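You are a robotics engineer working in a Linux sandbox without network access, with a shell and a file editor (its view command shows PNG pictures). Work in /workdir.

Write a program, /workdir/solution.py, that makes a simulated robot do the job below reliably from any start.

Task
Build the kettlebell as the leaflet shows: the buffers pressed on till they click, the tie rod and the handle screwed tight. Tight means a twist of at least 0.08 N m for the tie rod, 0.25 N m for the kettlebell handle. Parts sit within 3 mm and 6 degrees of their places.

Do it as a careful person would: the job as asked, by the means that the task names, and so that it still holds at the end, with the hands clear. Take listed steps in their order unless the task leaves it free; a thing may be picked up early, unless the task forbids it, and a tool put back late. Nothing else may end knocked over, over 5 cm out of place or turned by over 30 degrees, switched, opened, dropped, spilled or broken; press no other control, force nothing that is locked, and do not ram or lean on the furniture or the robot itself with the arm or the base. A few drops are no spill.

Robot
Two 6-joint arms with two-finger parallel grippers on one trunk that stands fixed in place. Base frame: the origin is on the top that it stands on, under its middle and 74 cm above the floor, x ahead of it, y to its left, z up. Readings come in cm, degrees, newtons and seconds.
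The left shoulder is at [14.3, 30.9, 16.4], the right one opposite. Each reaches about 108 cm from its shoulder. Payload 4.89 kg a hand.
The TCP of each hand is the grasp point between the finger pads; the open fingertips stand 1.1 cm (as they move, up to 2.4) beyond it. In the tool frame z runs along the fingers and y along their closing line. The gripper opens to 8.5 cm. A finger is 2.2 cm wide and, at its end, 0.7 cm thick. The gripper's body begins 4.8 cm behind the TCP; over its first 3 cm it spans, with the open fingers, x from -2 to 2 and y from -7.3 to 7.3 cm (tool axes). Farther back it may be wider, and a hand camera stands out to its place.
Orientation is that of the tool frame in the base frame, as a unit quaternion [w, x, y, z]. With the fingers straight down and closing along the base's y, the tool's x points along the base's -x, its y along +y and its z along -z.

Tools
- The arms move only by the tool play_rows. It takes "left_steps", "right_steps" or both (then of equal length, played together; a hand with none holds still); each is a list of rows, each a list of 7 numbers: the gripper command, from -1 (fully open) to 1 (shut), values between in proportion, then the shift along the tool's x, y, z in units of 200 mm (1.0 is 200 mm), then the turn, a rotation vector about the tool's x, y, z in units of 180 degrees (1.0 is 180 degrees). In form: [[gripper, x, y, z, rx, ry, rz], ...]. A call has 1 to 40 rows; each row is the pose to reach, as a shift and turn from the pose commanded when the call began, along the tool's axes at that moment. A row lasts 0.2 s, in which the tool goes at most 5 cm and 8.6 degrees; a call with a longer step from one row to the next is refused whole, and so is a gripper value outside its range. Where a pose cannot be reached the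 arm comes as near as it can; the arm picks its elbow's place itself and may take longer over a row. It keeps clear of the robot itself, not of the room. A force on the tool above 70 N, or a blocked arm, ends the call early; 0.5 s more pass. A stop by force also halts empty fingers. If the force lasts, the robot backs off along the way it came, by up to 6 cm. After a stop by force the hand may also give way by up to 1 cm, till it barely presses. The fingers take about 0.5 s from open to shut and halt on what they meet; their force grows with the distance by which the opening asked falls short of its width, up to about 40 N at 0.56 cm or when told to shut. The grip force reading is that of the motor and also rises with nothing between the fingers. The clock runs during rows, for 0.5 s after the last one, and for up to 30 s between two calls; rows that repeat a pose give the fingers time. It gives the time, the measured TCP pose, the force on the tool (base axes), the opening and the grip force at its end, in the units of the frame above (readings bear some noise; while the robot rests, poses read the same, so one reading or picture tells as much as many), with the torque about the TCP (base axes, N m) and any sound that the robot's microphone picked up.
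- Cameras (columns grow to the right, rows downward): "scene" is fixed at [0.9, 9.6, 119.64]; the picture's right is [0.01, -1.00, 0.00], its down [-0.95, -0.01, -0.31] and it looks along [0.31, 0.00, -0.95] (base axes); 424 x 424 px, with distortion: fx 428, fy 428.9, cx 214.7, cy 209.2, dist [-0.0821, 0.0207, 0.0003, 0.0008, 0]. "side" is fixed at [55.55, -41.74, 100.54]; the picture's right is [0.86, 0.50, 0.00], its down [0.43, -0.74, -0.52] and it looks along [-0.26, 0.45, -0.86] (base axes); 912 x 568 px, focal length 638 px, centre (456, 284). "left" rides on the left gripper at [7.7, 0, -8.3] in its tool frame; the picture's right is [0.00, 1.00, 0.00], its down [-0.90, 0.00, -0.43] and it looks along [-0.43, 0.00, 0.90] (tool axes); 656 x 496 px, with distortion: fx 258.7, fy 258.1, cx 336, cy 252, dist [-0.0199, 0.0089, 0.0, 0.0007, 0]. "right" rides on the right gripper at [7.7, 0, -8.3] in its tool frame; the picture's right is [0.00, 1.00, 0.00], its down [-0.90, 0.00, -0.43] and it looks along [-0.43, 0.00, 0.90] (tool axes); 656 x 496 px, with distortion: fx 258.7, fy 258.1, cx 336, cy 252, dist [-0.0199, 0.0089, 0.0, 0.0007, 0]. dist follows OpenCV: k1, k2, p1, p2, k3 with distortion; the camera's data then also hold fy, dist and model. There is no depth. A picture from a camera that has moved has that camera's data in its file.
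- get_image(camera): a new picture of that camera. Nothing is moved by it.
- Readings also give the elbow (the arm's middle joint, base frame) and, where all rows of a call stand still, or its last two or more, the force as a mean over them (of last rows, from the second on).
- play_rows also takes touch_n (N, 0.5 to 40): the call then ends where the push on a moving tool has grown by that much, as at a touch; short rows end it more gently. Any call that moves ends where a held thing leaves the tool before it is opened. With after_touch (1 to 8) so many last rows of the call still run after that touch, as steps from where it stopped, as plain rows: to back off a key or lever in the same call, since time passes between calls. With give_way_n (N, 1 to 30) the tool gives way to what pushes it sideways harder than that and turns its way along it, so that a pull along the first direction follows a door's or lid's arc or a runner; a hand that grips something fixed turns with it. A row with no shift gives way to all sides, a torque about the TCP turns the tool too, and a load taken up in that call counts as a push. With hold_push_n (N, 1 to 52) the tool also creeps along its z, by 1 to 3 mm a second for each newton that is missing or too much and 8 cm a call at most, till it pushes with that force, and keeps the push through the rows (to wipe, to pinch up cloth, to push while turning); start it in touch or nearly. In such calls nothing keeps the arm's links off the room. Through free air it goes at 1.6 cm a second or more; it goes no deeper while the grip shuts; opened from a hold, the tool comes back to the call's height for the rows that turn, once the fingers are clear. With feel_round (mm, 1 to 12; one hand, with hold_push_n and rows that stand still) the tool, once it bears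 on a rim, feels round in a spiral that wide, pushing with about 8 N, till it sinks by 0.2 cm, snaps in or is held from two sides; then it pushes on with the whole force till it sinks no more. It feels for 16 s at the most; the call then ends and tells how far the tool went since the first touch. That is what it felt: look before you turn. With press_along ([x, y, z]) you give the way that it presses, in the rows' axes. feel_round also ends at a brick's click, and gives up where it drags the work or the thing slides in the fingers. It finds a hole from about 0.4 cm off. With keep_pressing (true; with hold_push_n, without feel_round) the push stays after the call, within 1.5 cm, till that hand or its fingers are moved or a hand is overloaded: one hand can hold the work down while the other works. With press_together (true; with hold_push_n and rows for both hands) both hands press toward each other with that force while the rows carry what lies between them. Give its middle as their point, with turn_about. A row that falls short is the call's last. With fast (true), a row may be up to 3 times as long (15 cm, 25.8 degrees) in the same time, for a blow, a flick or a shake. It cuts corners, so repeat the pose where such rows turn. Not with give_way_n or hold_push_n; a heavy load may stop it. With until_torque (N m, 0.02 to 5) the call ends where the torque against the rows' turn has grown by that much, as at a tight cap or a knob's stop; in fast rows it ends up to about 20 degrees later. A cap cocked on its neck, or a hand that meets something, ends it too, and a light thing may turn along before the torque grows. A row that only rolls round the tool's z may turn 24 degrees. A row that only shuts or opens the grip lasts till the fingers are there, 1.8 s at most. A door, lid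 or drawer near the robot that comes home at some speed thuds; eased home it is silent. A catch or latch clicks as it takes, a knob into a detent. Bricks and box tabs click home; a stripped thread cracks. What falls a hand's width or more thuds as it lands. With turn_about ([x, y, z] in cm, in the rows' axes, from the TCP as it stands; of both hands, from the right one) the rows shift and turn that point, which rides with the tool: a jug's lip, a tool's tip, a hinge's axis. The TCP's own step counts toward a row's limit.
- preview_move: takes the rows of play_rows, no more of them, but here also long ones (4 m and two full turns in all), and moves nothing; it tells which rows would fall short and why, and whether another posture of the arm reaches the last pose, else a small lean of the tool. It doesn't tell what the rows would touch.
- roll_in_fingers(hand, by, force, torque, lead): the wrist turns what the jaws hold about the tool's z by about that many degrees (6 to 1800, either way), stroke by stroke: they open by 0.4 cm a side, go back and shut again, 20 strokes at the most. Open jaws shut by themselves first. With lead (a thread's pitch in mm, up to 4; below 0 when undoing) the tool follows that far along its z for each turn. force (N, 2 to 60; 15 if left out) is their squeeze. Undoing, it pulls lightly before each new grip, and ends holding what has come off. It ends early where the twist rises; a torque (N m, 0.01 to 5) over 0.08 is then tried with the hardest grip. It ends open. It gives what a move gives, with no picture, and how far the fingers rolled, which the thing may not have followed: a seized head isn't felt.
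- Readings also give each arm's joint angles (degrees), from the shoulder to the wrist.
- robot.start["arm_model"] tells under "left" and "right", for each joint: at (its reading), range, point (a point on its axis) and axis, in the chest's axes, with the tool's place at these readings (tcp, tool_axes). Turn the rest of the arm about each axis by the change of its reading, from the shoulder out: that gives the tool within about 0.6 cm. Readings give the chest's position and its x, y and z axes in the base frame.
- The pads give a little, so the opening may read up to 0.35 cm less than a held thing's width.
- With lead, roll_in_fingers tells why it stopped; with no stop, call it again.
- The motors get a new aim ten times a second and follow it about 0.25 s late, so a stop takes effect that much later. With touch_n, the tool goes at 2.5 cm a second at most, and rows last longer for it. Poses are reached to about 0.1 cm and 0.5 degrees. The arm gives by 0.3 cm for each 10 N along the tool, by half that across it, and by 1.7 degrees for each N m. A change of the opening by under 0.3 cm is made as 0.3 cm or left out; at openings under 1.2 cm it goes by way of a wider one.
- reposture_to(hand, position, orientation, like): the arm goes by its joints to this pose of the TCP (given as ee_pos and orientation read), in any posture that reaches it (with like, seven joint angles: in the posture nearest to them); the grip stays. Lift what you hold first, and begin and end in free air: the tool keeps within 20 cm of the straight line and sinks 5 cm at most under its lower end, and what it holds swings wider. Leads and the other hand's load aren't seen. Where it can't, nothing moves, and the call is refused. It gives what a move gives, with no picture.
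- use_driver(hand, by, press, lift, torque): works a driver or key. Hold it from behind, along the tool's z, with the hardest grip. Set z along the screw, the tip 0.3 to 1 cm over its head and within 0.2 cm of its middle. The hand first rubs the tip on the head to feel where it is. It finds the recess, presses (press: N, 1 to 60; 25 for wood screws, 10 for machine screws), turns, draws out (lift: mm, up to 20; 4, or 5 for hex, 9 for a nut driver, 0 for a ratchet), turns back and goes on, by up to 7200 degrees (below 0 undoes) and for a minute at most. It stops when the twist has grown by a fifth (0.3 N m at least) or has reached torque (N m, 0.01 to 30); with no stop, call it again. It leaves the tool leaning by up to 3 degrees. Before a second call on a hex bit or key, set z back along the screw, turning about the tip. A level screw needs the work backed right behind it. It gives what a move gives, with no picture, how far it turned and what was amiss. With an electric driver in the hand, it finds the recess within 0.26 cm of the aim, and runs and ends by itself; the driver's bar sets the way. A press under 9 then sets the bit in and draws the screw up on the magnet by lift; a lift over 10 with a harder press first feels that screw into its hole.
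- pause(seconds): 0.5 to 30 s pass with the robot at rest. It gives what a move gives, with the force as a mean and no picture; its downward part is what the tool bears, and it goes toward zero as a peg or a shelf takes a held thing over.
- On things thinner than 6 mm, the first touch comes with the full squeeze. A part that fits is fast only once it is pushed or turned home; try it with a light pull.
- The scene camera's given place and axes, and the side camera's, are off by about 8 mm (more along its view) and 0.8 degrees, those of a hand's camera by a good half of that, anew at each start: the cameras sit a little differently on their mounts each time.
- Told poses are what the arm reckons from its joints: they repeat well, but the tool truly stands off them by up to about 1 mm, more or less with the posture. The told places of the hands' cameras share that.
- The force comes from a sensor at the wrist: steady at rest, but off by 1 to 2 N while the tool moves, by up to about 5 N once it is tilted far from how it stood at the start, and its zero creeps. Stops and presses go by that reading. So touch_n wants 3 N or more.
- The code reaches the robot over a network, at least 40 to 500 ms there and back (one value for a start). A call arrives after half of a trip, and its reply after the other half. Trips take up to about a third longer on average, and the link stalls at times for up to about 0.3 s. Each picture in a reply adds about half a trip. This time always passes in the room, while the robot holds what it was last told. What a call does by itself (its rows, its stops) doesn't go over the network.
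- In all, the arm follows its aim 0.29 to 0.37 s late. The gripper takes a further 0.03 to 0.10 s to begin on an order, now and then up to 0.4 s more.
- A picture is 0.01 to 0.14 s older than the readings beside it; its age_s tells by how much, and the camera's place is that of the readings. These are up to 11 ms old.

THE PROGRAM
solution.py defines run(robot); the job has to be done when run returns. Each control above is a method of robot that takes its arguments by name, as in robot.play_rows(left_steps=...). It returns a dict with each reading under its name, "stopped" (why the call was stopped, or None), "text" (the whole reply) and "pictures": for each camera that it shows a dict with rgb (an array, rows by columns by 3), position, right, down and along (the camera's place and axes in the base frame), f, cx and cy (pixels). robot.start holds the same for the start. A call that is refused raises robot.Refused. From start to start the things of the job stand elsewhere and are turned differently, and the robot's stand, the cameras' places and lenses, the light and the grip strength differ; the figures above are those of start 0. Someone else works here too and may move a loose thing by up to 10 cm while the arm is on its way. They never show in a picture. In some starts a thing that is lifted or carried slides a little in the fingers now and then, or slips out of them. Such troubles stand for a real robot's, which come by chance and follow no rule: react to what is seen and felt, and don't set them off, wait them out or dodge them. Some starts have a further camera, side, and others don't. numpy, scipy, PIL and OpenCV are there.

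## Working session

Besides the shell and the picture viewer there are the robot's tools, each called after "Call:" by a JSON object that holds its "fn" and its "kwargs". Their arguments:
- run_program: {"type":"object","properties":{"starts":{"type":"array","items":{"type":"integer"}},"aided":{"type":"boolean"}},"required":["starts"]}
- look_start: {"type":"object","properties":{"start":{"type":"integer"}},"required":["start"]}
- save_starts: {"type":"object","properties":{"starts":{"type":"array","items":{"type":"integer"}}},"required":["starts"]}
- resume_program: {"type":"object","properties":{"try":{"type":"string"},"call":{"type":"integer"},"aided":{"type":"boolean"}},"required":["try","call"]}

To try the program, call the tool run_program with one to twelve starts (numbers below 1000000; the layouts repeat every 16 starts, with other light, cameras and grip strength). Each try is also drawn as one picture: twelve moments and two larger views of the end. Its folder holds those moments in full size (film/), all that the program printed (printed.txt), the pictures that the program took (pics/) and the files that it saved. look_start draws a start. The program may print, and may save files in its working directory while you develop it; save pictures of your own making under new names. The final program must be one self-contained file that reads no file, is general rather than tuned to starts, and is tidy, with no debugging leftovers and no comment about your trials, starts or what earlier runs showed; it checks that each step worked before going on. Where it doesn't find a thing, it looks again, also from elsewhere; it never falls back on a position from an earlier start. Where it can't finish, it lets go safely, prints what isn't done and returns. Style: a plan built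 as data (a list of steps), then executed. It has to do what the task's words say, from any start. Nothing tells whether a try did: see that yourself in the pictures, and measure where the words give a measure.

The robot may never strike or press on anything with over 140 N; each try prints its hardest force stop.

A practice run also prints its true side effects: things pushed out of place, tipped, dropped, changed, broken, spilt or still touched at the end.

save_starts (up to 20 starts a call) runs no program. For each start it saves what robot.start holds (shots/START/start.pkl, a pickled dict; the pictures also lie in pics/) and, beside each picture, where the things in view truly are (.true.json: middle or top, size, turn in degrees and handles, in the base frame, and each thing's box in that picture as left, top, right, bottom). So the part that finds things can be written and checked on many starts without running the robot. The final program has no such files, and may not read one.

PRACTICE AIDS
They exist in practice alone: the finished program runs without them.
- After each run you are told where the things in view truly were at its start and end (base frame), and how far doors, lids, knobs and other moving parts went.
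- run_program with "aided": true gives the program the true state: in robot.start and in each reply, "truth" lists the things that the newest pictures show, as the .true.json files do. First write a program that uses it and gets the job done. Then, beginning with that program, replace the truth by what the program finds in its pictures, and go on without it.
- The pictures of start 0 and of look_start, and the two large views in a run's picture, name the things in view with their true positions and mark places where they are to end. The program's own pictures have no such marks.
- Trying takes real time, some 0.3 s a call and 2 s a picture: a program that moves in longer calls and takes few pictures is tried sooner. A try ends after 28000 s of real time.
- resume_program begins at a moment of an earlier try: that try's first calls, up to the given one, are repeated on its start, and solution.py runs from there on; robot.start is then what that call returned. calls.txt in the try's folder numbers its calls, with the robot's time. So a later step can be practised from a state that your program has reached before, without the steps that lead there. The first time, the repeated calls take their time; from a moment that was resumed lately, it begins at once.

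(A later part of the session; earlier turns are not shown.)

View /workdir/runs/032_start62/film.png

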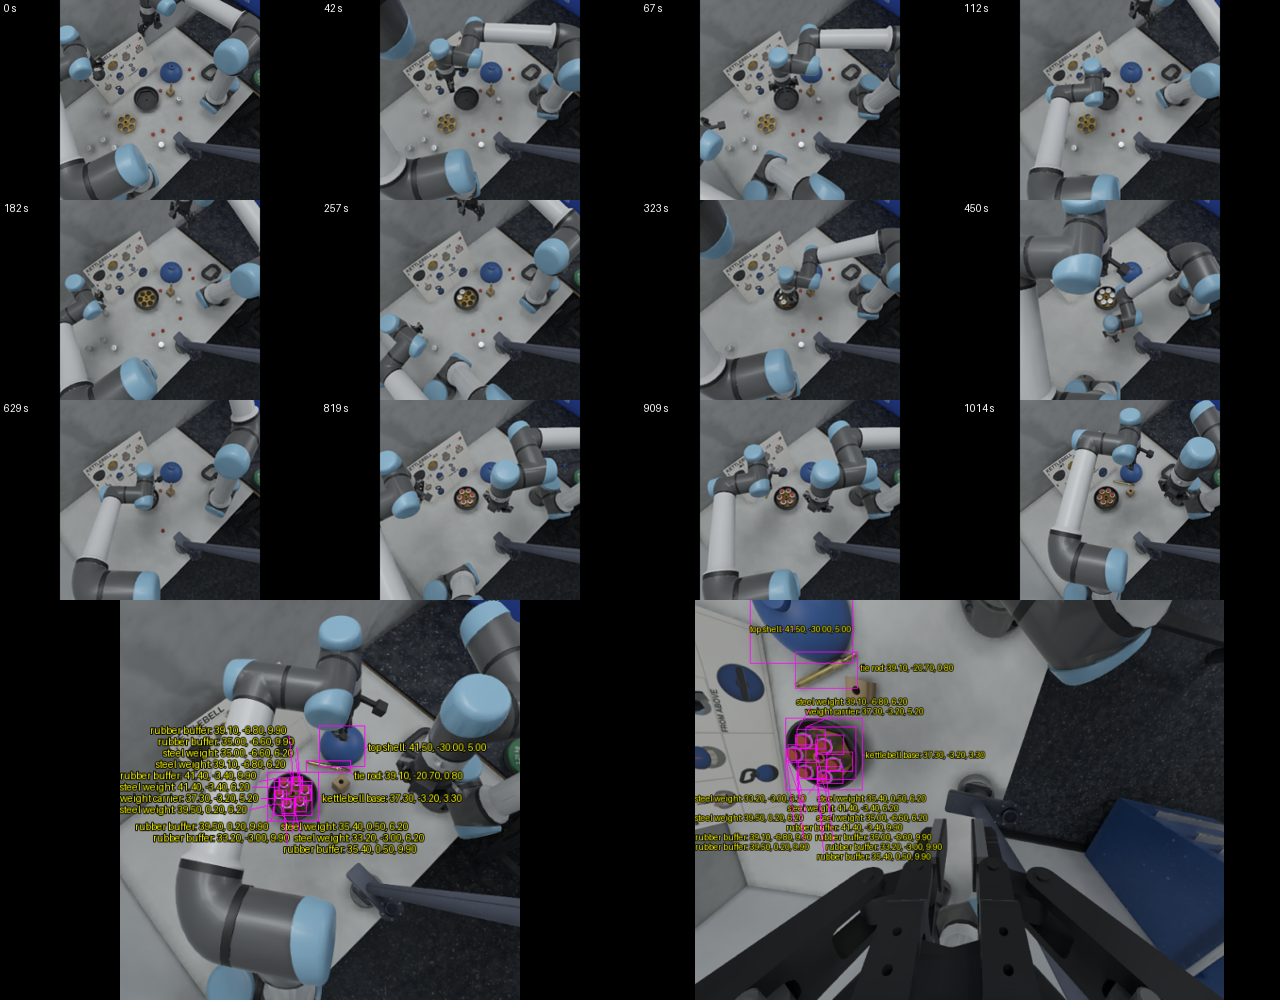

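```bash
cd /workdir && cat src/p4.py | sed -n 1,420p
```

```text
# ---------------------------------------------------------------- the job

@dataclass(frozen=True)
class Manner:
    """How a kind of part is handled; heights are those of the fingertips on the upright part."""
    count: int
    tip: float       # the height at which it is held
    width: float     # between the fingers
    play: float      # they open by this much more to take it,
    release: float   # and by this much more to leave it in the assembly
    seat: float      # the height of its foot in the assembly
    entry: float     # from this far over its seat on, it may touch
    hover: float     # it is held this far over its seat, and this far aside, to look at the seat
    aside: float
    across: tuple = ()   # the heights at which it is taken across when it lies
    faces: tuple = ()    # the heights of pairs of faces by which it can be taken when it lies


MANNERS = {
    SHELL: Manner(1, 8.7, 4.39, 2.0, 1.6, 5.9, 3.6, 13.8, 9),
    CARRIER: Manner(1, 3.3, 2.6, 2.4, 1.4, 2.4, 2.2, 9.0, 8),
    HANDLE: Manner(1, 8.2, 2.55, 2.2, 2.4, 15.75, 1.5, 4.0, 0, faces=((-0.05, 3.0), (8.47, 11.03))),
    ROD: Manner(1, 11.0, 1.47, 2.5, 1.0, 2.1, 6.0, 11.0, 8, across=(10.5, 7.5, 4.5)),
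    BUFFER: Manner(6, 0.27, 2.3, 2.2, 1.1, 9.3, 0.7, 5.5, 0, across=(0.7,), faces=((0, 1.14),)),
    WEIGHT: Manner(6, 5.4, 3.38, 2.2, 0.6, 2.4, 8.0, 10.6, 2, across=(4.8, 5.9, 1.0), faces=((0, 7.42),)),
}
TOPS = {CARRIER: joined(TUBE_TOP, *(moved(HOLE, seat) for seat in SEATS)), WEIGHT: WEIGHT_TOP,
        BUFFER: BUFFER_TOP, ROD: joined(ROD_TIP, barrel(0.75, 9, 12.3, 8)), SHELL: SHELL.outline}
TABLE = np.array([[-6, -60], [62, 68]])
CARRY_HEIGHT, BAR_OPENING = 11.0, 5.0
BLOCK = beads(*(((x, y, 1), (x, y, 4.2), 1.1) for x in (-1.3, 0, 1.3) for y in (-1.3, 0, 1.3)))
BUFFER_PUSH, ROD_TWIST, HANDLE_TWIST = 52, 0.14, 0.42
PITCH, LEAST_TURN = 0.15, 600
ATTEMPTS = 16

SURVEY = {"right": ((36, -8, 0), (36, -38, 0), (28, -22, 90), (18, -14, 0), (15, -4, -90), (18, 16, 60),
                    (28, 22, 120)),
          "left": ((36, 40, 0), (34, 38, 70), (32, 24, -90), (22, -4, 20), (32, 32, 140))}
SECOND_LOOKS = ((34, -14), (16, 36), (42, 46), (14, -28), (10, 12), (44, -42), (44, 14))
GAUGING = ((120, 4, 21), (60, 6, 30), (0, 3, 21), (-60, 9, 24), (-100, 4, 21), (-30, -4, 28))


def lowest_corner(R, width):
    """The height of the fingertips' lowest corner over the TCP."""
    return min((R @ [x, 0, fingertip(width)])[2] for x in (-1.1, 1.1))


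def pinch(width, yaw, tilt=0):
    """A tool pose whose pads are on the z axis and reach down to the origin."""
    R = downward(0 * Z, yaw, tilt).R
    pad = R @ [-0.5 * np.clip(tilt / 30, -1, 1), 0, fingertip(width) - 0.7]
    return Pose((-pad[0], -pad[1], -lowest_corner(R, width)), R)


def top_grip(kind, yaw, tilt=0):
    """The tool's pose on an upright part, in the part's frame."""
    return pinch(MANNERS[kind].width, yaw, tilt).raised(MANNERS[kind].tip)


@dataclass
class Grip:
    """The tool's pose in a loose part's frame; the straighter it is, the lower its rank."""
    thing: Thing
    pose: Pose
    width: float
    rank: int

    @property
    def tool(self):
        return self.thing.pose @ self.pose

    def opening(self, snug):
        return min(self.width + MANNERS[self.thing.kind].play / (1 + snug), FULL_OPENING)


def grips_on(thing):
    kind, axis, tilts = thing.kind, thing.pose.R[:, 2], range(-45, 46, 15)
    manner = MANNERS[kind]
    if abs(axis[2]) > 0.7:
        footing = Pose() if axis[2] > 0 else kind.flip
        yaws = range(0, 360, 180 if kind is HANDLE else 15)
        poses = (footing @ top_grip(kind, yaw, tilt) for yaw in yaws for tilt in tilts)
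        return [Grip(thing, pose, manner.width, round(180 - pose.lean)) for pose in poses]
    side, grips = unit(np.cross(Z, axis)), []
    holds = [(z, manner.width, 0) for z in manner.across]
    holds += [(np.mean(faces), np.ptp(faces), 90) for faces in manner.faces]
    for (z, width, yaw), half, tilt in itertools.product(holds, (0, 180), tilts):
        frame = Pose(thing.pose @ (z * Z), np.transpose([axis, side, np.cross(axis, side)]))
        reach = min(1.4, frame.p[2] - 0.3)
        pose = thing.pose.inverse() @ frame @ pinch(width, yaw + half, tilt).raised(-reach)
        rank = 150 + 10 * z + abs(tilt) if yaw else 180 - pose.lean + 100 * (z != manner.across[0])
        grips.append(Grip(thing, pose, width, round(rank)))
    return grips


def ready(thing):
    """Whether a held part can go on to the assembly as it is held."""
    tool = thing.pose.inverse()
    if thing.kind is HANDLE:
        return tool.lean > 150 or tool.p[2] < 5
    if thing.kind is ROD:
        return tool.lean > 115 and tool.p[2] > 10
    return tool.lean > 172


def approach(pose, rise=CARRY_HEIGHT):
    """Tool poses on the way along its own axis, from this much higher to the pose."""
    way = unit(pose.R[:, 2] - Z * max(0, pose.R[2, 2] + 0.7) * 2)
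    return [pose.shifted(share * way * rise / way[2]) for share in (1, 0.6, 0.3, 0)]


def gaze(point, yaw, tilt, roll, distance):
    """A tool pose from which the camera has a point in the clear part of its picture."""
    R = downward(point, yaw, tilt).R @ about(2, roll)
    return Pose(point - R @ [7.7 - 0.14 * distance, 0, distance - 8.3], R)


class Job:
    def __init__(self, robot):
        self.robot, self.arms = robot, Arms(robot)
        self.mover = Mover(self.arms, self.obstacles)
        self.mounts, self.gauged = {}, set()
        self.slants = itertools.cycle((0, 15, -15))   # each survey looks from other sides than the last
        self.base = self.block = None
        self.loose, self.held, self.built = [], {}, []
        self.phantoms = []   # places where things were not as they had seemed
        self.misses = []     # tool poses at which a grip failed
        self.drops = []      # places where a part left the fingers
        self.caution = 0.08  # how much surer than other finds a weight has to be that lies far from these
        self.screwed = {ROD: 0, HANDLE: 0}   # how far they have been turned

    # ------------------------------------------------------------ what is known

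    def count(self, kind):
        return sum(part.kind is kind for part in self.built)

    def filled(self, kind, seat):
        return any(part.kind is kind and length((part.pose.p - seat)[:2]) < 1 for part in self.built)

    def over_base(self, thing):
        return length((thing.middle - self.base.p)[:2]) < BASE.radius

    def missing(self, kind):
        known = (*self.loose, *self.held.values(), *self.built)
        return MANNERS[kind].count - sum(thing.kind is kind for thing in known)

    def lost(self):
        return [kind for kind in MANNERS if self.missing(kind)]

    def obstacles(self, ignore=()):
        groups = [thing.balls for thing in self.loose if thing not in ignore]
        if self.base and BASE not in ignore:
            groups.append(placed(np.vstack([BASE.body, *(part.balls for part in self.built)]), self.base))
        if self.block and ROD not in ignore:
            groups.append(placed(BLOCK, self.block))
        return np.vstack([NO_BALLS, *groups])

    def assembly(self):
        """The base with what has been built into it, as a kind of its own."""
        if self.count(SHELL):
            lift = MANNERS[SHELL].seat * Z
            return replace(SHELL, core=SHELL.core + lift, outline=moved(SHELL.outline, lift))
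        if not self.count(CARRIER):
            return BASE
        tops = [moved(top, seat + MANNERS[kind].seat * Z) for seat in SEATS
                for kind, top in [(BUFFER, BUFFER_TOP) if self.filled(BUFFER, seat) else
                                  (WEIGHT, WEIGHT_TOP) if self.filled(WEIGHT, seat) else (CARRIER, HOLE)]]
        return replace(BASE, rests=((Pose(), 360),), core=girdle(7.3, 6, 0, 8)[:, :3],
                       outline=joined(BOWL, moved(TUBE_TOP, MANNERS[CARRIER].seat * Z), *tops))

    def on_assembly(self, view):
        """A view without what the assembly's own weights, the held part and loose parts hide."""
        weights = [placed(part.balls[:-1], self.base) for part in self.built if part.kind is WEIGHT]
        load = placed(self.mover.load[view.hand], view.tools[view.hand])
        return view.behind(np.vstack([load, self.obstacles([BASE]), *weights]))

    def hold(self, hand, thing):
        self.held[hand], self.mover.load[hand] = thing, thing.balls

    def unhold(self, hand):
        self.mover.load[hand] = NO_BALLS
        return self.held.pop(hand)

    def tool_for(self, hand, pose):
        """The tool's pose that gives the held part this pose."""
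        return pose @ self.held[hand].pose.inverse()

    def height(self, hand, seat):
        """How far the held part stands over its seat."""
        return (self.arms.pose(hand) @ self.held[hand].pose).p[2] - seat.p[2]

    # ------------------------------------------------------------ looking

    def look(self, hand):
        arms, picture = self.arms, self.robot.get_image(camera=hand)["pictures"][hand]
        tools = {each: arms.pose(each) for each in HANDS}
        axes = Rotation.from_matrix(np.transpose([picture[axis] for axis in ("right", "down", "along")]))
        self.mounts.setdefault(hand, tools[hand].inverse() @ Pose(picture["position"], axes.as_matrix()))
        robot = [self.mover.balls(each, arms.joints(each), max(arms.opening(each), 0.1))[0] for each in HANDS]
        return View(picture, hand, tools, self.mounts).behind(np.vstack([MAST, *robot]))

    def looks(self, hand, poses):
        """Pictures from those of the poses that the hand can get to."""
        return [self.look(hand) for pose in poses if self.mover.enter([Way(hand, [pose], 0, None)])]

    def looks_at(self, point, height=28):
        """Pictures of a place from up to three sides."""
        views = []
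        for side in (-120, 0, 120):
            way = self.mover.enter(
                self.mover.way(hand, [downward((*(point[:2] + shift * heading(yaw)[:2]), height), yaw)],
                               cost=abs(shift) / 3)
                for hand in HANDS if hand not in self.held
                for yaw in range(side - 40, side + 41, 20) for shift in (2, -8, -16))
            if way:
                views.append(self.look(way.hand))
        return views

    def find_base(self, views, low, high):
        found = search(views, self.assembly(), low, high, 3)
        self.base, _ = max([(self.base, 0.3), *found], key=lambda each: each[1])

    def gauge(self, hand, views):
        """Finds the base in a camera's pictures, and from closer ones how that camera truly sits."""
        mount, side = self.mounts.get(hand), 1 if hand == "right" else -1
        places = [pose for pose, _ in search(views, BASE, *TABLE, 4)] + [self.base] * bool(self.base)
        fits = [calibrated(views, mount, BASE.outline, pose) for pose in places if views]
        bases = leading(((support(counts), pose) for _, pose, counts in fits if support(counts) > 0.5), 1)
        if not bases:
            raise Setback("the base was not seen")
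        self.base = bases[0]
        views = self.looks(hand, [downward(self.base.p + ahead * heading(side * yaw) + z * Z, side * yaw)
                                  for yaw, ahead, z in GAUGING])
        mount, base, counts = calibrated(views, mount, BASE.outline, self.base)
        if len(views) < 4 or np.any(counts[:, 1] <= 0.65 * counts[:, 0]):
            raise Setback(f"the {hand} camera could not be gauged")
        self.mounts[hand], self.base = mount, base
        self.gauged.add(hand)

    def has_room(self, thing):
        """Whether a thing that was seen can truly be there; behind the robot's columns none counts."""
        cores, aloft, room = thing.balls[None] * [1, 1, 1, 0], thing.middle[2] > 4, self.mover.room
        parts = self.obstacles([BASE, ROD] if thing.kind is ROD else [BASE])
        assembly = self.obstacles([ROD, *self.loose]) * [1, 1, 1, 0.5 if aloft else 1]
        robot = np.vstack([balls + [-behind, 0, 0, 0.8 * thing.balls[:, 3].min()]
                           for balls in self.mover.fixed.values() for behind in (0, 6)])
        return (ball_gaps(cores, np.vstack([parts, assembly, robot]))[0] > 0 and room.gaps(cores).min() > 0
                and room.on_bench(thing.middle) and (aloft or not self.over_base(thing)))

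    def accept(self, views, kind, found, least):
        """Takes the surest of these finds for the missing parts of a kind."""
        def doubt(pose):
            middle = pose @ kind.middle
            failures = sum(length(middle - place) < 1.5 for place in self.phantoms)
            stray = all(length((middle - place)[:2]) > 15 for place in self.drops)
            return 0.1 * failures + self.caution * (stray and kind.shines(pose) and middle[2] < 2)

        scored = [(sure - doubt(pose), pose) for pose, sure in found]
        for pose in leading((each for each in scored if each[0] > least), None):
            if self.missing(kind) and self.has_room(Thing(kind, pose)):
                self.loose.append(Thing(kind, pose))
                ends_swapped(views, self.loose[-1])
                if kind is ROD and pose.lean < 10 and pose.p[2] < 1:
                    self.block = pose

    def scan(self, views, low=TABLE[0], high=TABLE[1], rests=slice(None)):
        """Finds missing parts on the table, between two corners."""
        for kind in self.lost():
            clear = [view.behind(self.obstacles([ROD])) for view in views]
            self.accept(clear, kind, search(clear, kind, low, high, 2 * self.missing(kind) + 3, rests), 0.41)

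    def claim_seats(self, views):
        """Counts a missing part as built in where it has fallen right into its seat."""
        kind = next((kind for kind in TOPS if self.count(kind) < MANNERS[kind].count), BUFFER)
        for place in () if kind is BUFFER else SEATS if kind is WEIGHT else [0 * Z]:
            seat = Pose(place + MANNERS[kind].seat * Z)
            if self.missing(kind) and not self.filled(kind, place):
                if fit(views, TOPS[kind], self.base @ seat, (0.1, 0.1, 0, 0, 0, 0), (2, 1.5))[1] > 0.5:
                    self.built.append(Thing(kind, seat))

    def scan_aloft(self, views, low, high):
        """Finds missing parts that have fallen on the assembly or on other things."""
        clear = [view.behind(self.obstacles([ROD]) * [1, 1, 1, 0.8]) for view in views]
        self.claim_seats(views)
        for pitches, kind in itertools.product(((0,), (90, 60, 30)), self.lost()):
            if self.missing(kind):
                self.accept(clear, kind, search_aloft(clear, kind, low, high, pitches, self.has_room), 0.57)

    def survey(self):
        """Looks over the whole table, from more and more places while parts are missing."""
        views, slant, self.loose, self.mover.floor = [], next(self.slants), [], Mover.HIGH_FLOOR
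        for hand in ("right", "left"):
            if hand not in self.held:
                self.arms.jaws(hand, FULL_OPENING)
                views += self.looks(hand, [downward((x + slant / 5, y, 36), yaw + slant)
                                           for x, y, yaw in SURVEY[hand]])
            if hand not in self.gauged:
                self.gauge(hand, [view for view in views if view.hand == hand])
            corner = bench_corner(views)
            if corner is not None:
                self.mover.room = Room(corner, 0)
        self.find_base(views, self.base.p[:2] - 13, self.base.p[:2] + 13)
        self.scan(views, rests=slice(1))
        self.scan(views, rests=slice(1, None))
        for point in map(np.array, SECOND_LOOKS):
            if self.lost():
                self.scan(self.looks_at(point), point - 16, point + 16)
        if self.lost():
            self.caution = max(0, self.caution - 0.04)
        self.mover.floor = CARRY_HEIGHT - 1

    def look_round(self, point):
        """Looks anew round a place where something is amiss, and then everywhere if need be."""
        low, high = point[:2] - 14, point[:2] + 14
        views = self.looks_at(point)
        if length((point - self.base.p)[:2]) < 10:
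            self.find_base(views, low, high)
        self.loose = [thing for thing in self.loose if np.abs(thing.middle - point)[:2].max() > 13]
        self.scan(views, low, high)
        self.scan(views, low - 12, high + 12)
        if self.lost():
            self.scan_aloft(self.looks_at(self.base.p), self.base.p[:2] - 10, self.base.p[:2] + 10)
        if self.lost():
            self.survey()
            self.scan_aloft(views, low, high)

    def measure(self, view, thing, thorough):
        """Measures a loose part near where it was last seen; returns whether it is there."""
        turns = thing.kind is CARRIER or abs(thing.pose.R[2, 2]) < 0.7
        pose, sure = settle([view], thing.kind, thing.pose, (1, 1, 0, 0, 0, 8 * turns), thorough)
        if sure > 0.35:
            thing.pose = pose
        return sure > 0.35

    def refind(self, hand, grip):
        """Looks at a part from where the hand waits to take it."""
        thing, expected = grip.thing, grip.thing.middle
        view = self.look(hand).behind(self.obstacles([thing]))
        if not self.measure(view, thing, thorough=True):
            self.phantoms.append(expected)
            self.misses.append(grip.tool)
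            raise Setback(f"the {thing.kind.name} is not where it was", expected)
        if ends_swapped([view], thing):
            raise Setback(f"the {thing.kind.name} is the other way round")
        if length(thing.middle - expected) > 0.8:
            raise Setback(f"the {thing.kind.name} has moved a little")

    def inspect(self, hand, grip):
        """Looks at a part between the open fingers."""
        thing = grip.thing
        view = self.look(hand).behind(self.obstacles([thing]))
        seen = self.measure(view, thing, thorough=False)
        if seen and thing.kind is WEIGHT and thing.pose.lean < 10 and grip.rank < 10:
            if top_is_smooth(view, thing.pose):
                thing.pose = thing.pose @ WEIGHT.flip
                raise Setback("the weight stands on its pin")
        if ends_swapped([view], thing):
            raise Setback(f"the {thing.kind.name} is the other way round")

    def refind_base(self, view):
        turns = not self.count(SHELL)
        pose, sure = fit([view], self.assembly().outline, self.base, (0.3, 0.3, 0, 0, 0, 2 * turns))
        if sure < 0.35:
            raise Setback("the base is not where it was", self.base.p)
        self.base = pose

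    def measure_grip(self, hand, views, offset=0 * Z):
        """Measures how a part sits in the fingers; it can slide between the pads and pivot there."""
        thing, pads = self.held[hand], Pose(1.5 * Z)
        views = [view.bare() if thing.kind is ROD else view for view in views]  # it lies between the knuckles
        spin = 2 * (thing.kind in (CARRIER, HANDLE))
        near = (0.15, 0.05, 0.15, 0.5, 1.5, spin), (4, 3, 2, 1.5)
        far = (0.6, 0.05, 0.6, 0.5, 6, spin), (20, 14, 9, 6, 4, 3, 2, 1.5)

        def measured(slide, freedom, handicap):
            def grip(x):
                return nudged(pads.raised(slide), x) @ pads.inverse() @ thing.pose

            def trace(view, x):
                return view.trace(thing.kind.outline, view.tools[hand].shifted(offset) @ grip(x))

            x, counts = adjust(views, trace, *freedom)
            return support(counts) - handicap, grip(x)

        sure, pose = max((measured(0, near, 0), measured(0, far, 0.1), measured(0.8, far, 0.1),
                          *(measured(slide, near, 0.05) for slide in (0.4, 0.8, 1.2))),
                         key=lambda each: each[0])
        middle = self.arms.pose(hand) @ pose @ thing.kind.middle
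        if sure < 0.28 or thing.kind is BUFFER and not views[0].shows(red, middle):
            raise Setback(f"the {thing.kind.name} is not seen at the fingertips")
        self.hold(hand, Thing(thing.kind, pose))

    # ------------------------------------------------------------ taking and putting down

    def ways_to_take(self, things, snug, ignore=()):
        """The ways to grip one of these parts, in groups from the straightest on."""
        def way(hand, grip):
            if not any(np.less(grip.tool.gap(miss), (1.5, 25)).all() for miss in self.misses):
                return self.mover.way(hand, approach(grip.tool), grip.opening(snug), [grip.thing, *ignore],
                                      purpose=grip, snug=snug)

        grips = sorted((grip for thing in things for grip in grips_on(thing)), key=lambda grip: grip.rank)
        for _, group in itertools.groupby(grips, key=lambda grip: grip.rank):
            yield itertools.starmap(way, itertools.product(HANDS, group))

    def in_the_way(self, things):
        """The loose parts without which one of these could be taken."""
        for thing in things:
            others = [other for other in self.loose if other is not thing and other.kind is not ROD]
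            for other in sorted(others, key=lambda other: ball_gaps(other.balls[None], thing.balls)[0])[:3]:
                if any(map(any, self.ways_to_take([thing], True, [other]))):
                    yield other

    def pick(self, things):
        """Takes one of these parts; returns the hand, or None where none can be got at."""
        for snug in (False, True):
            for ways in map(best_of, self.ways_to_take(things, snug)):
                way = self.mover.enter(ways)
```

```bash
cd /workdir && cat src/p4.py | sed -n 420,880p
```

```text
                way = self.mover.enter(ways)
                if way:
                    self.take(way.hand, way.purpose, snug)
                    return way.hand
                self.misses += [way.purpose.tool for way in ways]
        return None

    def take(self, hand, grip, snug):
        arms, thing = self.arms, grip.thing
        arms.jaws(hand, grip.opening(snug))
        self.refind(hand, grip)
        above, *_, at = approach(grip.tool)
        arms.move(hand, above)
        if arms.line(hand, at, step=2, touch_n=5):
            self.misses.append(at)
            arms.line(hand, above)
            raise Setback(f"the fingers met something at the {thing.kind.name}", thing.middle)
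        self.inspect(hand, grip)
        arms.jaws(hand, 0)
        if abs(arms.opening(hand) - grip.width) > 0.55:
            self.misses.append(at)
            arms.jaws(hand, grip.opening(snug))
            arms.line(hand, above, step=2.5)
            raise Setback(f"the fingers missed the {thing.kind.name}", thing.middle)
        pose, held_at = arms.pose(hand).inverse() @ thing.pose, grip.pose.p * Z
        self.loose.remove(thing)
        self.hold(hand, Thing(thing.kind, pose.shifted((grip.pose.inverse() @ held_at - pose @ held_at) * Y)))
        arms.move(hand, above, step=2.5)

    def ways_to_shove(self, thing):
        """The ways for shut fingers to push a part on the table to where it has more room."""
        others, balls = self.obstacles([thing]), thing.balls
        for ahead in heading(np.arange(0, 360, 15)):
            room = ball_gaps(np.array([balls + [*far * ahead, 0] for far in (0, 2, 4, 6)]), others)
            if room.min() < min(room[0], 0) - 0.3 or length((thing.middle + 6 * ahead - self.base.p)[:2]) < 9:
                continue
            behind = np.max((thing.middle - balls[:, :3]) @ ahead + balls[:, 3]) + 1.3
            place = (thing.middle - behind * ahead) * [1, 1, 0] + 0.3 * Z
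            for yaw, tilt, far in itertools.product(range(0, 360, 30), range(-45, 46, 15), (3.5, 6.5)):
                start = pinch(0, bearing(ahead) + yaw, tilt).shifted(place)
                end = start.shifted(far * ahead)
                poses = [*approach(start), start.toward(end, 0.5), *approach(end)[::-1]]
                for hand in HANDS:
                    yield self.mover.way(hand, poses, 0.1, [thing], purpose=thing, snug=True,
                                         cost=abs(tilt) / 30 - far - min(room[-1], 3))

    def shove(self, things):
        """Pushes one of these hemmed-in parts out into the open, if that can be done."""
        way = next(filter(None, (self.mover.enter(self.ways_to_shove(thing)) for thing in things)), None)
        if way:
            arms, hand = self.arms, way.hand
            arms.jaws(hand, 0)
            if not arms.line(hand, way.poses[3], step=2, touch_n=5):
                arms.line(hand, way.poses[5], step=0.5, touch_n=15, free=False)
            arms.move(hand, approach(arms.aim[hand])[0], step=2.5)
            arms.jaws(hand, FULL_OPENING)
            self.look_round(way.purpose.middle)
        return way

    def free_spots(self, kind, near, wanted):
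        """Some places on the table with room for a part, each with a cost. The best are roomy, near and
        in the middle of the table; a part that was in the way of wanted ones goes well away."""
        spots = table_grid((14, -54), (48, 52), 4).reshape(-1, 3)
        size = {WEIGHT: 4.5, ROD: 8}.get(kind, kind.radius)
        room = ball_gaps(np.c_[spots + 3 * Z, np.full(len(spots), size)][:, None], self.obstacles())
        cost = length((spots - near)[:, :2]) / 15 - room.clip(max=5)
        cost += (24 - spots[:, 0]).clip(0) + (np.abs(spots[:, 1]) - 35).clip(0) / 3
        for place in (*self.phantoms, *(thing.middle for thing in wanted), *[near] * bool(wanted)):
            cost += (12 + size - length((spots - place)[:, :2])).clip(0)
        chosen = []
        for k in np.argsort(cost):
            if room[k] > 0 and all(length(spots[k] - spot) > 7 for spot, _ in chosen):
                chosen.append((spots[k], cost[k]))
        return chosen[:10]

    def awkwardness(self, thing):
        """Up to 2 for a part that could not be taken straight where it is."""
        for k, ways in zip(range(2), self.ways_to_take([thing], False)):
            if any(way and self.mover.can_clear(way) for way in ways):
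                return k
        return 2

    def ways_to_put(self, hand, rest, opening, wanted):
        """The ways to bring the held part to this rest on the table, or the tie rod into its block."""
        kind, grip = self.held[hand].kind, self.held[hand].pose.inverse()
        level = 0 if abs(grip.R[2, 1]) > 0.7 else -bearing(grip.R[:, 1])
        to_block = kind is ROD and rest.lean < 10
        spots = [(self.block.p, 0)] if to_block else self.free_spots(kind, self.arms.pose(hand).p, wanted)
        centred = rest.shifted(-(rest @ kind.middle) * [1, 1, 0])
        for (spot, cost), yaw, roll in itertools.product(spots, range(0, 360, 30), (0, 180)):
            part = upright(spot, yaw) @ centred @ upright(0 * Z, level + roll)
            tool = part @ grip
            drop = max(0, 0.2 - tool.p[2] - lowest_corner(tool.R, self.arms.opening(hand)))
            tool = tool.raised(drop)
            way = self.mover.way(hand, [tool.raised(CARRY_HEIGHT), tool, *approach(tool)[::-1]], opening,
                                 cost=cost / 2, purpose=Thing(kind, part))
            if way and drop < (1.3 if kind is BUFFER else 0.8):
                yield replace(way, merit=way.merit - 5 * self.awkwardness(way.purpose))

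    def put_down(self, hand, wanted=()):
        """Sets the held part down, upright if that can be done; the tie rod is rather laid down."""
        arms, kind = self.arms, self.held[hand].kind
        opening = min(arms.opening(hand) + MANNERS[kind].play, FULL_OPENING)
        rests = [rest for rest, _ in kind.rests][::-1 if kind is ROD else 1]
        rests += [kind.flip] if self.held[hand].pose.lean < 45 else []
        ways = (self.mover.enter(self.ways_to_put(hand, rest, opening, wanted)) for rest in rests)
        way = next(filter(None, ways), None)
        if way is None:
            raise Setback(f"there is no place to put the {kind.name} down")
        tool = way.poses[1]
        if arms.line(hand, tool.raised(6 if kind is ROD else 2), step=2, touch_n=8):
            self.phantoms.append(way.purpose.middle)
            raise Setback(f"there is no room for the {kind.name}", way.purpose.middle)
        arms.line(hand, tool.raised(-0.15), step=0.3, touch_n=4, free=False)
        arms.jaws(hand, opening)
        self.unhold(hand)
        self.loose.append(way.purpose)
        arms.move(hand, way.poses[-1], step=2.5)

    def fetch(self, kind):
        """Returns a hand that holds such a part. What has to be taken askew, or is in the way,
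        is first set down at a better place."""
        for _ in range(8):
            for hand, held in list(self.held.items()):
                if held.kind is kind and ready(held):
                    return hand
                self.put_down(hand, [thing for thing in self.loose if thing.kind is kind is not held.kind])
            things = [thing for thing in self.loose if thing.kind is kind]
            things = list(filter(self.over_base, things)) or things
            if not things:
                raise Setback(f"no {kind.name} is in sight", [self.base.p, *self.drops][-1])
            if not (self.pick(things) or self.pick(list(self.in_the_way(things))) or self.shove(things)):
                self.misses.clear()
                raise Setback(f"the {kind.name} is out of reach", things[0].middle)
        raise Setback(f"the {kind.name} cannot be taken from above")

    # ------------------------------------------------------------ building in

    def bring(self, kind, foot, yaws, mark=None):
        """Fetches a part and holds it over its seat, with the fingers at one of these yaws on the
        base. A mark is the outline round the seat that the part has to meet. Returns hand and seat."""
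        manner, hand = MANNERS[kind], self.fetch(kind)
        grip = self.held[hand].pose.inverse()
        spin = 0 if kind is CARRIER else bearing(grip.R[:, 1])

        def way_in(yaw):
            tool = self.base @ upright(foot, yaw - spin) @ grip
            above = tool.raised(manner.hover)
            poses = [above.shifted(manner.aside * np.cross(tool.R[:, 1], Z)), above, tool]
            return self.mover.way(hand, poses, manner.width + manner.release, [BASE], purpose=yaw - spin)

        way = self.mover.enter(map(way_in, yaws))
        if way is None:
            raise NoWay(f"the seat of the {kind.name} is out of reach")
        view = self.look(hand)
        self.refind_base(self.on_assembly(view))
        base = self.base
        if mark:
            pose, sure = fit([self.on_assembly(view)], mark, base, (0.1, 0.1, 0, 0, 0, 0), (3, 2, 1.5))
            base = pose if sure > 0.3 and pose.gap(base)[0] < 0.3 else base
        self.measure_grip(hand, [view])
        seat = base @ upright(foot, way.purpose)
        self.arms.move(hand, self.tool_for(hand, seat.raised(manner.hover)))
        return hand, seat

    def feel_round(self, hand, force):
        down = (-Z @ self.arms.aim[hand].R).tolist()
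        self.arms.play(hand, [self.arms.aim[hand]] * 2, hold_push_n=force, feel_round=4, press_along=down)

    def lower(self, hand, seat, force, tolerance):
        """Lowers the held part till it rests on its seat, feeling round where it catches."""
        arms, kind = self.arms, self.held[hand].kind
        entry, beyond = seat.raised(MANNERS[kind].entry + 0.6), seat.raised(-0.8)
        arms.move(hand, self.tool_for(hand, entry), step=2, touch_n=8)
        for _ in range(3):
            self.measure_grip(hand, [self.look(hand)])
            arms.move(hand, self.tool_for(hand, entry))
            touched = arms.line(hand, self.tool_for(hand, beyond), step=0.4, touch_n=force, free=False)
            if touched and self.height(hand, seat) > tolerance:
                self.feel_round(hand, force + 4)
            if touched and abs(self.height(hand, seat)) <= tolerance:
                return
            arms.move(hand, self.tool_for(hand, entry), step=2)
        raise Setback(f"the {kind.name} does not go into its seat")

    def let_go(self, hand, foot, yaw=0):
        """Leaves the held part in the assembly."""
        kind = self.held[hand].kind
        self.arms.jaws(hand, MANNERS[kind].width + MANNERS[kind].release)
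        self.unhold(hand)
        self.built.append(Thing(kind, upright(foot, yaw)))

    def insert(self, kind, foot, yaws, force, tolerance, mark=None):
        if not self.filled(kind, foot):
            hand, seat = self.bring(kind, foot, yaws, mark)
            self.lower(hand, seat, force, tolerance)
            self.let_go(hand, foot)
            self.arms.move(hand, approach(self.arms.aim[hand], 7)[0], step=2.5)

    def insert_carrier(self):
        self.insert(CARRIER, MANNERS[CARRIER].seat * Z, range(0, 360, 60), 6, 0.35)

    def insert_weight(self, k):
        lift = MANNERS[WEIGHT].seat * Z
        holes = joined(*(moved(HOLE, seat) for seat in SEATS if not self.filled(WEIGHT, seat)), TUBE_TOP)
        self.insert(WEIGHT, SEATS[k] + lift, (60 * k, 60 * k + 180), 6, 0.45, moved(holes, lift))

    def insert_rod(self):
        tube = moved(TUBE_TOP, MANNERS[CARRIER].seat * Z)
        self.insert(ROD, MANNERS[ROD].seat * Z, range(0, 360, 30), 5, 0.5, tube)

    def close_shell(self):
        self.insert(SHELL, MANNERS[SHELL].seat * Z, range(0, 360, 30), 10, 0.28)

    def push_on(self, buffer):
        """Pushes on a buffer with shut fingers, harder and harder till it clicks."""
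        arms, place = self.arms, self.base @ buffer.pose.p + (1.2 + fingertip(0)) * Z
        tops = [downward(place, self.base.yaw + yaw) for yaw in range(0, 360, 30)]
        way = self.mover.enter(self.mover.way(hand, [top.raised(6), top], 0.1, [BASE])
                               for hand in HANDS for top in tops)
        if way is None:
            raise NoWay("a buffer is out of reach")
        hand, (above, top) = way.hand, way.poses
        arms.jaws(hand, 0)
        arms.move(hand, top.raised(1.5))
        arms.line(hand, top.raised(-0.5), step=0.2, touch_n=4, free=False)
        start, resting, clicks = arms.aim[hand], arms.force(hand)[2], arms.clicks
        for depth in np.arange(0.7, 3.6, 0.3):
            if arms.clicks > clicks or arms.force(hand)[2] - resting > BUFFER_PUSH:
                break
            arms.line(hand, start.raised(-depth), step=0.3, free=False)
        arms.move(hand, above, step=2.5)

    def press_buffer(self, k):
        pin = moved(WEIGHT_TOP, SEATS[k] + MANNERS[WEIGHT].seat * Z)
        self.insert(BUFFER, SEATS[k] + MANNERS[BUFFER].seat * Z, (60 * k, 60 * k + 180), 4, 0.42, pin)
        newest_first = [part for part in self.built[::-1] if part.kind is BUFFER]
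        for buffer in newest_first:
            if self.arms.clicks <= k:
                self.push_on(buffer)
        if self.arms.clicks <= k:
            self.built.remove(newest_first[0])
            raise Setback("the buffer did not click", self.base.p)

    def screw_rod(self):
        arms, rod = self.arms, self.built[-1]
        opening = MANNERS[ROD].width + MANNERS[ROD].play

        def way_to(hand, yaw):
            tool = self.base @ rod.pose @ top_grip(ROD, yaw)
            way = self.mover.way(hand, [tool.raised(7), tool], opening, [BASE])
            return way and replace(way, merit=way.merit - abs(joints_for(hand, tool)[5]) / 60)

        way = self.mover.enter(way_to(hand, yaw) for hand in HANDS for yaw in range(0, 360, 30))
        if way is None:
            raise NoWay("the tie rod is out of reach")
        hand = way.hand
        arms.jaws(hand, opening)
        arms.move(hand, way.poses[1], step=2, touch_n=5)
        for _ in range(6):
            angle, tight = arms.roll(hand, by=1080, force=15, torque=ROD_TWIST, lead=10 * PITCH)
            self.screwed[ROD] += angle
            if tight:
                break
        arms.jaws(hand, opening)
        arms.rise(hand, 7)
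        self.check_screwed(ROD, tight)

    def check_screwed(self, kind, tight):
        if not tight:
            raise Stuck(f"the {kind.name} does not get tight")
        if self.screwed[kind] < LEAST_TURN:
            raise Stuck(f"the {kind.name} jams on its thread")

    def meeting(self, giver, x, y, z, yaw, end):
        """The giver's way to a place where the other hand can take the handle's top bar, or None."""
        mover, boss, bar = self.mover, self.held[giver].pose.inverse(), top_grip(HANDLE, end)
        offer = Pose((x, y, z), about(2, yaw + 180 * (giver == "right")) @ about(0, 45))
        ways = [mover.way(hand, approach(offer @ grip, 7), BAR_OPENING, purpose=grip)
                for hand, grip in ((giver, boss), (OTHER[giver], bar))]
        if not all(ways):
            return None
        giving, taking = (mover.balls(way.hand, joints_for(way.hand, way.poses[-1]), BAR_OPENING)
                          for way in ways)
        if ball_gaps(giving, taking[0])[0] < 1:
            return None
        return mover.way(giver, [offer @ boss], cost=z / 10 - sum(way.merit for way in ways), purpose=ways)

    def hand_over(self, giver):
        """Passes the handle, held by its boss, to the other hand, which takes its top bar."""
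        arms, mover, taker = self.arms, self.mover, OTHER[giver]
        places = itertools.product((28, 38), range(-30, 31, 12), (14, 24), (-30, 0, 30), (0, 180))
        arms.jaws(taker, BAR_OPENING)
        for way in best_of(self.meeting(giver, *place) for place in places):
            giving, taking = way.purpose
            if mover.enter([way]) and mover.enter([taking], past=True):
                break
        else:
            raise NoWay("the hands cannot meet")
        self.measure_grip(giver, [self.look(giver), self.look(taker)])
        above, *_, at = approach(arms.pose(giver) @ self.held[giver].pose @ taking.purpose, 7)
        arms.move(taker, above)
        arms.move(taker, at, step=2, touch_n=5)
        arms.jaws(taker, 0)
        if abs(arms.opening(taker) - MANNERS[HANDLE].width) > 0.45:
            raise Setback("the fingers missed the handle's bar")
        arms.jaws(giver, BAR_OPENING)
        self.unhold(giver)
        self.hold(taker, Thing(HANDLE, taking.purpose.inverse()))
        arms.move(giver, giving.poses[0], step=2.5)
        return taker

    def watch(self, hand, point, facing):
        """Pictures of a point under the other hand, from both sides of a direction."""
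        mover, views = self.mover, []
        for side in (-1, 1):
            ways = (mover.way(hand, [gaze(point, facing + side * swing, tilt, roll, 25)])
                    for swing in (25, 45) for tilt in (-50, -40) for roll in (0, 90, 180, 270))
            if mover.enter(ways, past=True):
                views.append(self.look(hand))
        if not views:
            raise Setback("the handle cannot be watched")
        return views

    def swing(self, hand, angle, step, **options):
        """Turns the tool about the tie rod, following the thread."""
        start = Pose(self.base.p).inverse() @ self.arms.aim[hand]
        angles = np.linspace(0, angle, math.ceil(abs(angle) / step) + 1)[1:]
        poses = [upright(self.base.p + PITCH * each / 360 * Z, each) @ start for each in angles]
        return self.arms.play(hand, poses, free=False, **options)

    def begin_stroke(self, hand, grip, yaws, height):
        """Goes over the handle's seat, at one of these yaws; returns that seat and the turn that is free."""
        def stroke(yaw, angle):
            seat = upright(self.base.p + MANNERS[HANDLE].seat * Z, yaw)
            poses = [seat.raised(height), *(seat @ upright(0 * Z, share * angle) for share in (0, 0.5, 1))]
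            return self.mover.way(hand, [pose @ grip for pose in poses], BAR_OPENING, [BASE], cost=angle / 10,
                                  purpose=(seat, angle))

        way = self.mover.enter(itertools.starmap(stroke, itertools.product(yaws, (-175, -145, -100, -60))))
        if way is None:
            raise NoWay("the seat of the handle is out of reach")
        return way.purpose

    def start_handle(self):
        arms, manner = self.arms, MANNERS[HANDLE]
        hand = self.fetch(HANDLE)
        if self.held[hand].pose.lean < 150:
            hand = self.hand_over(hand)
        facing = bearing(self.base.p - SHOULDER * MIRROR[OTHER[hand]])
        yaws = facing + np.array([70, 90, 110, 250, 270, 290])
        seat, angle = self.begin_stroke(hand, self.held[hand].pose.inverse(), yaws, manner.hover)
        self.refind_base(self.on_assembly(self.look(hand)))
        seat = upright(self.base.p + manner.seat * Z, seat.yaw)
        arms.move(hand, self.tool_for(hand, seat.raised(manner.hover)))
        views = self.watch(OTHER[hand], self.base.p + 21 * Z, facing)
        seen, _ = fit(views, self.assembly().outline, self.base, (0.2, 0.2, 0.1, 0, 0, 0))
        self.measure_grip(hand, views, seen.p - self.base.p)
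        arms.move(hand, self.tool_for(hand, seat.raised(manner.entry + 0.5)))
        arms.line(hand, self.tool_for(hand, seat), step=0.25, touch_n=5, free=False)
        if self.height(hand, seat) > 0.95:
            self.feel_round(hand, 8)
        if self.height(hand, seat) > 0.95:
            arms.rise(hand, 3)
            raise Setback("the handle does not find the thread")
        self.swing(hand, angle, 6, hold_push_n=5)
        self.let_go(hand, manner.seat * Z, arms.pose(hand).yaw - self.base.yaw)
        arms.rise(hand, 7)

    def twist_handle(self, hand):
        """One stroke from above the handle; returns whether it has come tight."""
        arms, manner, handle = self.arms, MANNERS[HANDLE], self.built[-1]
        grip, yaw = top_grip(HANDLE, 0).raised(0.3), (self.base @ handle.pose).yaw
        seat, angle = self.begin_stroke(hand, grip, (yaw, yaw + 180), 7)
        arms.move(hand, seat @ grip, step=2, touch_n=8)
        resting = arms.torque(hand)[2]
        arms.jaws(hand, 0)
        if abs(arms.opening(hand) - manner.width) > 0.45:
            raise Setback("the fingers missed the handle's bar")
        if self.swing(hand, angle, 6, until_torque=0.25):
            for _ in range(12):
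                if arms.torque(hand)[2] - resting > HANDLE_TWIST:
                    break
                self.swing(hand, -3, 1.5)
        tight = arms.torque(hand)[2] - resting > HANDLE_TWIST
        self.screwed[HANDLE] += wrap((seat @ grip).yaw - arms.pose(hand).yaw - 90) + 90
        arms.jaws(hand, manner.width + manner.release)
        handle.pose = upright(handle.pose.p, arms.pose(hand).yaw - self.base.yaw)
        arms.rise(hand, 7)
        return tight

    def tighten_handle(self):
        hand = min(HANDS, key=lambda hand: length((self.arms.pose(hand).p - self.base.p)[:2]))
        self.check_screwed(HANDLE, any(self.twist_handle(hand) for _ in range(24)))

    # ------------------------------------------------------------ when things go wrong

    def back_out(self):
        """Brings the hands back into the open; returns where a part was lost, if one was."""
        arms, place = self.arms, None
        for hand in HANDS:
            if hand in self.held and arms.opening(hand) < 0.8:
                self.unhold(hand)
                place = arms.pose(hand).p
                self.drops.append(place)
            if hand not in self.held and arms.grip[hand] == 1:
                arms.jaws(hand, min(arms.opening(hand) + 1.5, FULL_OPENING))
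            if self.mover.slack(hand, arms.joints(hand))[0, -2:].min() < 0:
                arms.line(hand, approach(arms.aim[hand], 8)[0], step=2.5)
        return place

    def recover(self, setback):
        """Clears the hands and, if something is amiss at a place, looks there."""
        lost_at = self.back_out()
        place = setback.place if lost_at is None else lost_at
        for hand in HANDS if isinstance(setback, NoWay) else ():
            self.mover.stand_off(hand)
        for hand, thing in list(self.held.items()):
            if thing.kind not in (ROD, HANDLE):
                self.put_down(hand)
        if place is not None:
            self.look_round(place)

    def attempt(self, action, *arguments):
        setback = None
        for _ in range(ATTEMPTS):
            try:
                if setback:
                    self.recover(setback)
                return action(self, *arguments)
            except (Setback, self.robot.Refused) as caught:
                setback = caught if isinstance(caught, Setback) else Setback(caught)
                print("Trying again:", caught)
        raise Stuck(str(setback))

    def withdraw(self):
        """Puts down what is still held, and takes the hands up and away."""
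        self.back_out()
        for hand in HANDS:
            if hand in self.held:
                self.put_down(hand)
            here = self.arms.pose(hand)
            if here.p[2] < 40:
                self.mover.enter([Way(hand, [here.raised(rise)], rise, None) for rise in (12, 6)], past=True)


PLAN = [
    ("find the parts", Job.survey),
    ("put the carrier into the base", Job.insert_carrier),
    *[(f"put weight {k + 1} into the carrier", Job.insert_weight, k) for k in range(6)],
    *[(f"press buffer {k + 1} on its weight", Job.press_buffer, k) for k in range(6)],
    ("stand the tie rod in the carrier", Job.insert_rod),
    ("screw the tie rod tight", Job.screw_rod),
    ("put on the top shell", Job.close_shell),
    ("start the handle on the thread", Job.start_handle),
    ("screw the handle tight", Job.tighten_handle),
    ("take the hands clear", Job.withdraw),
]


def run(robot):
```

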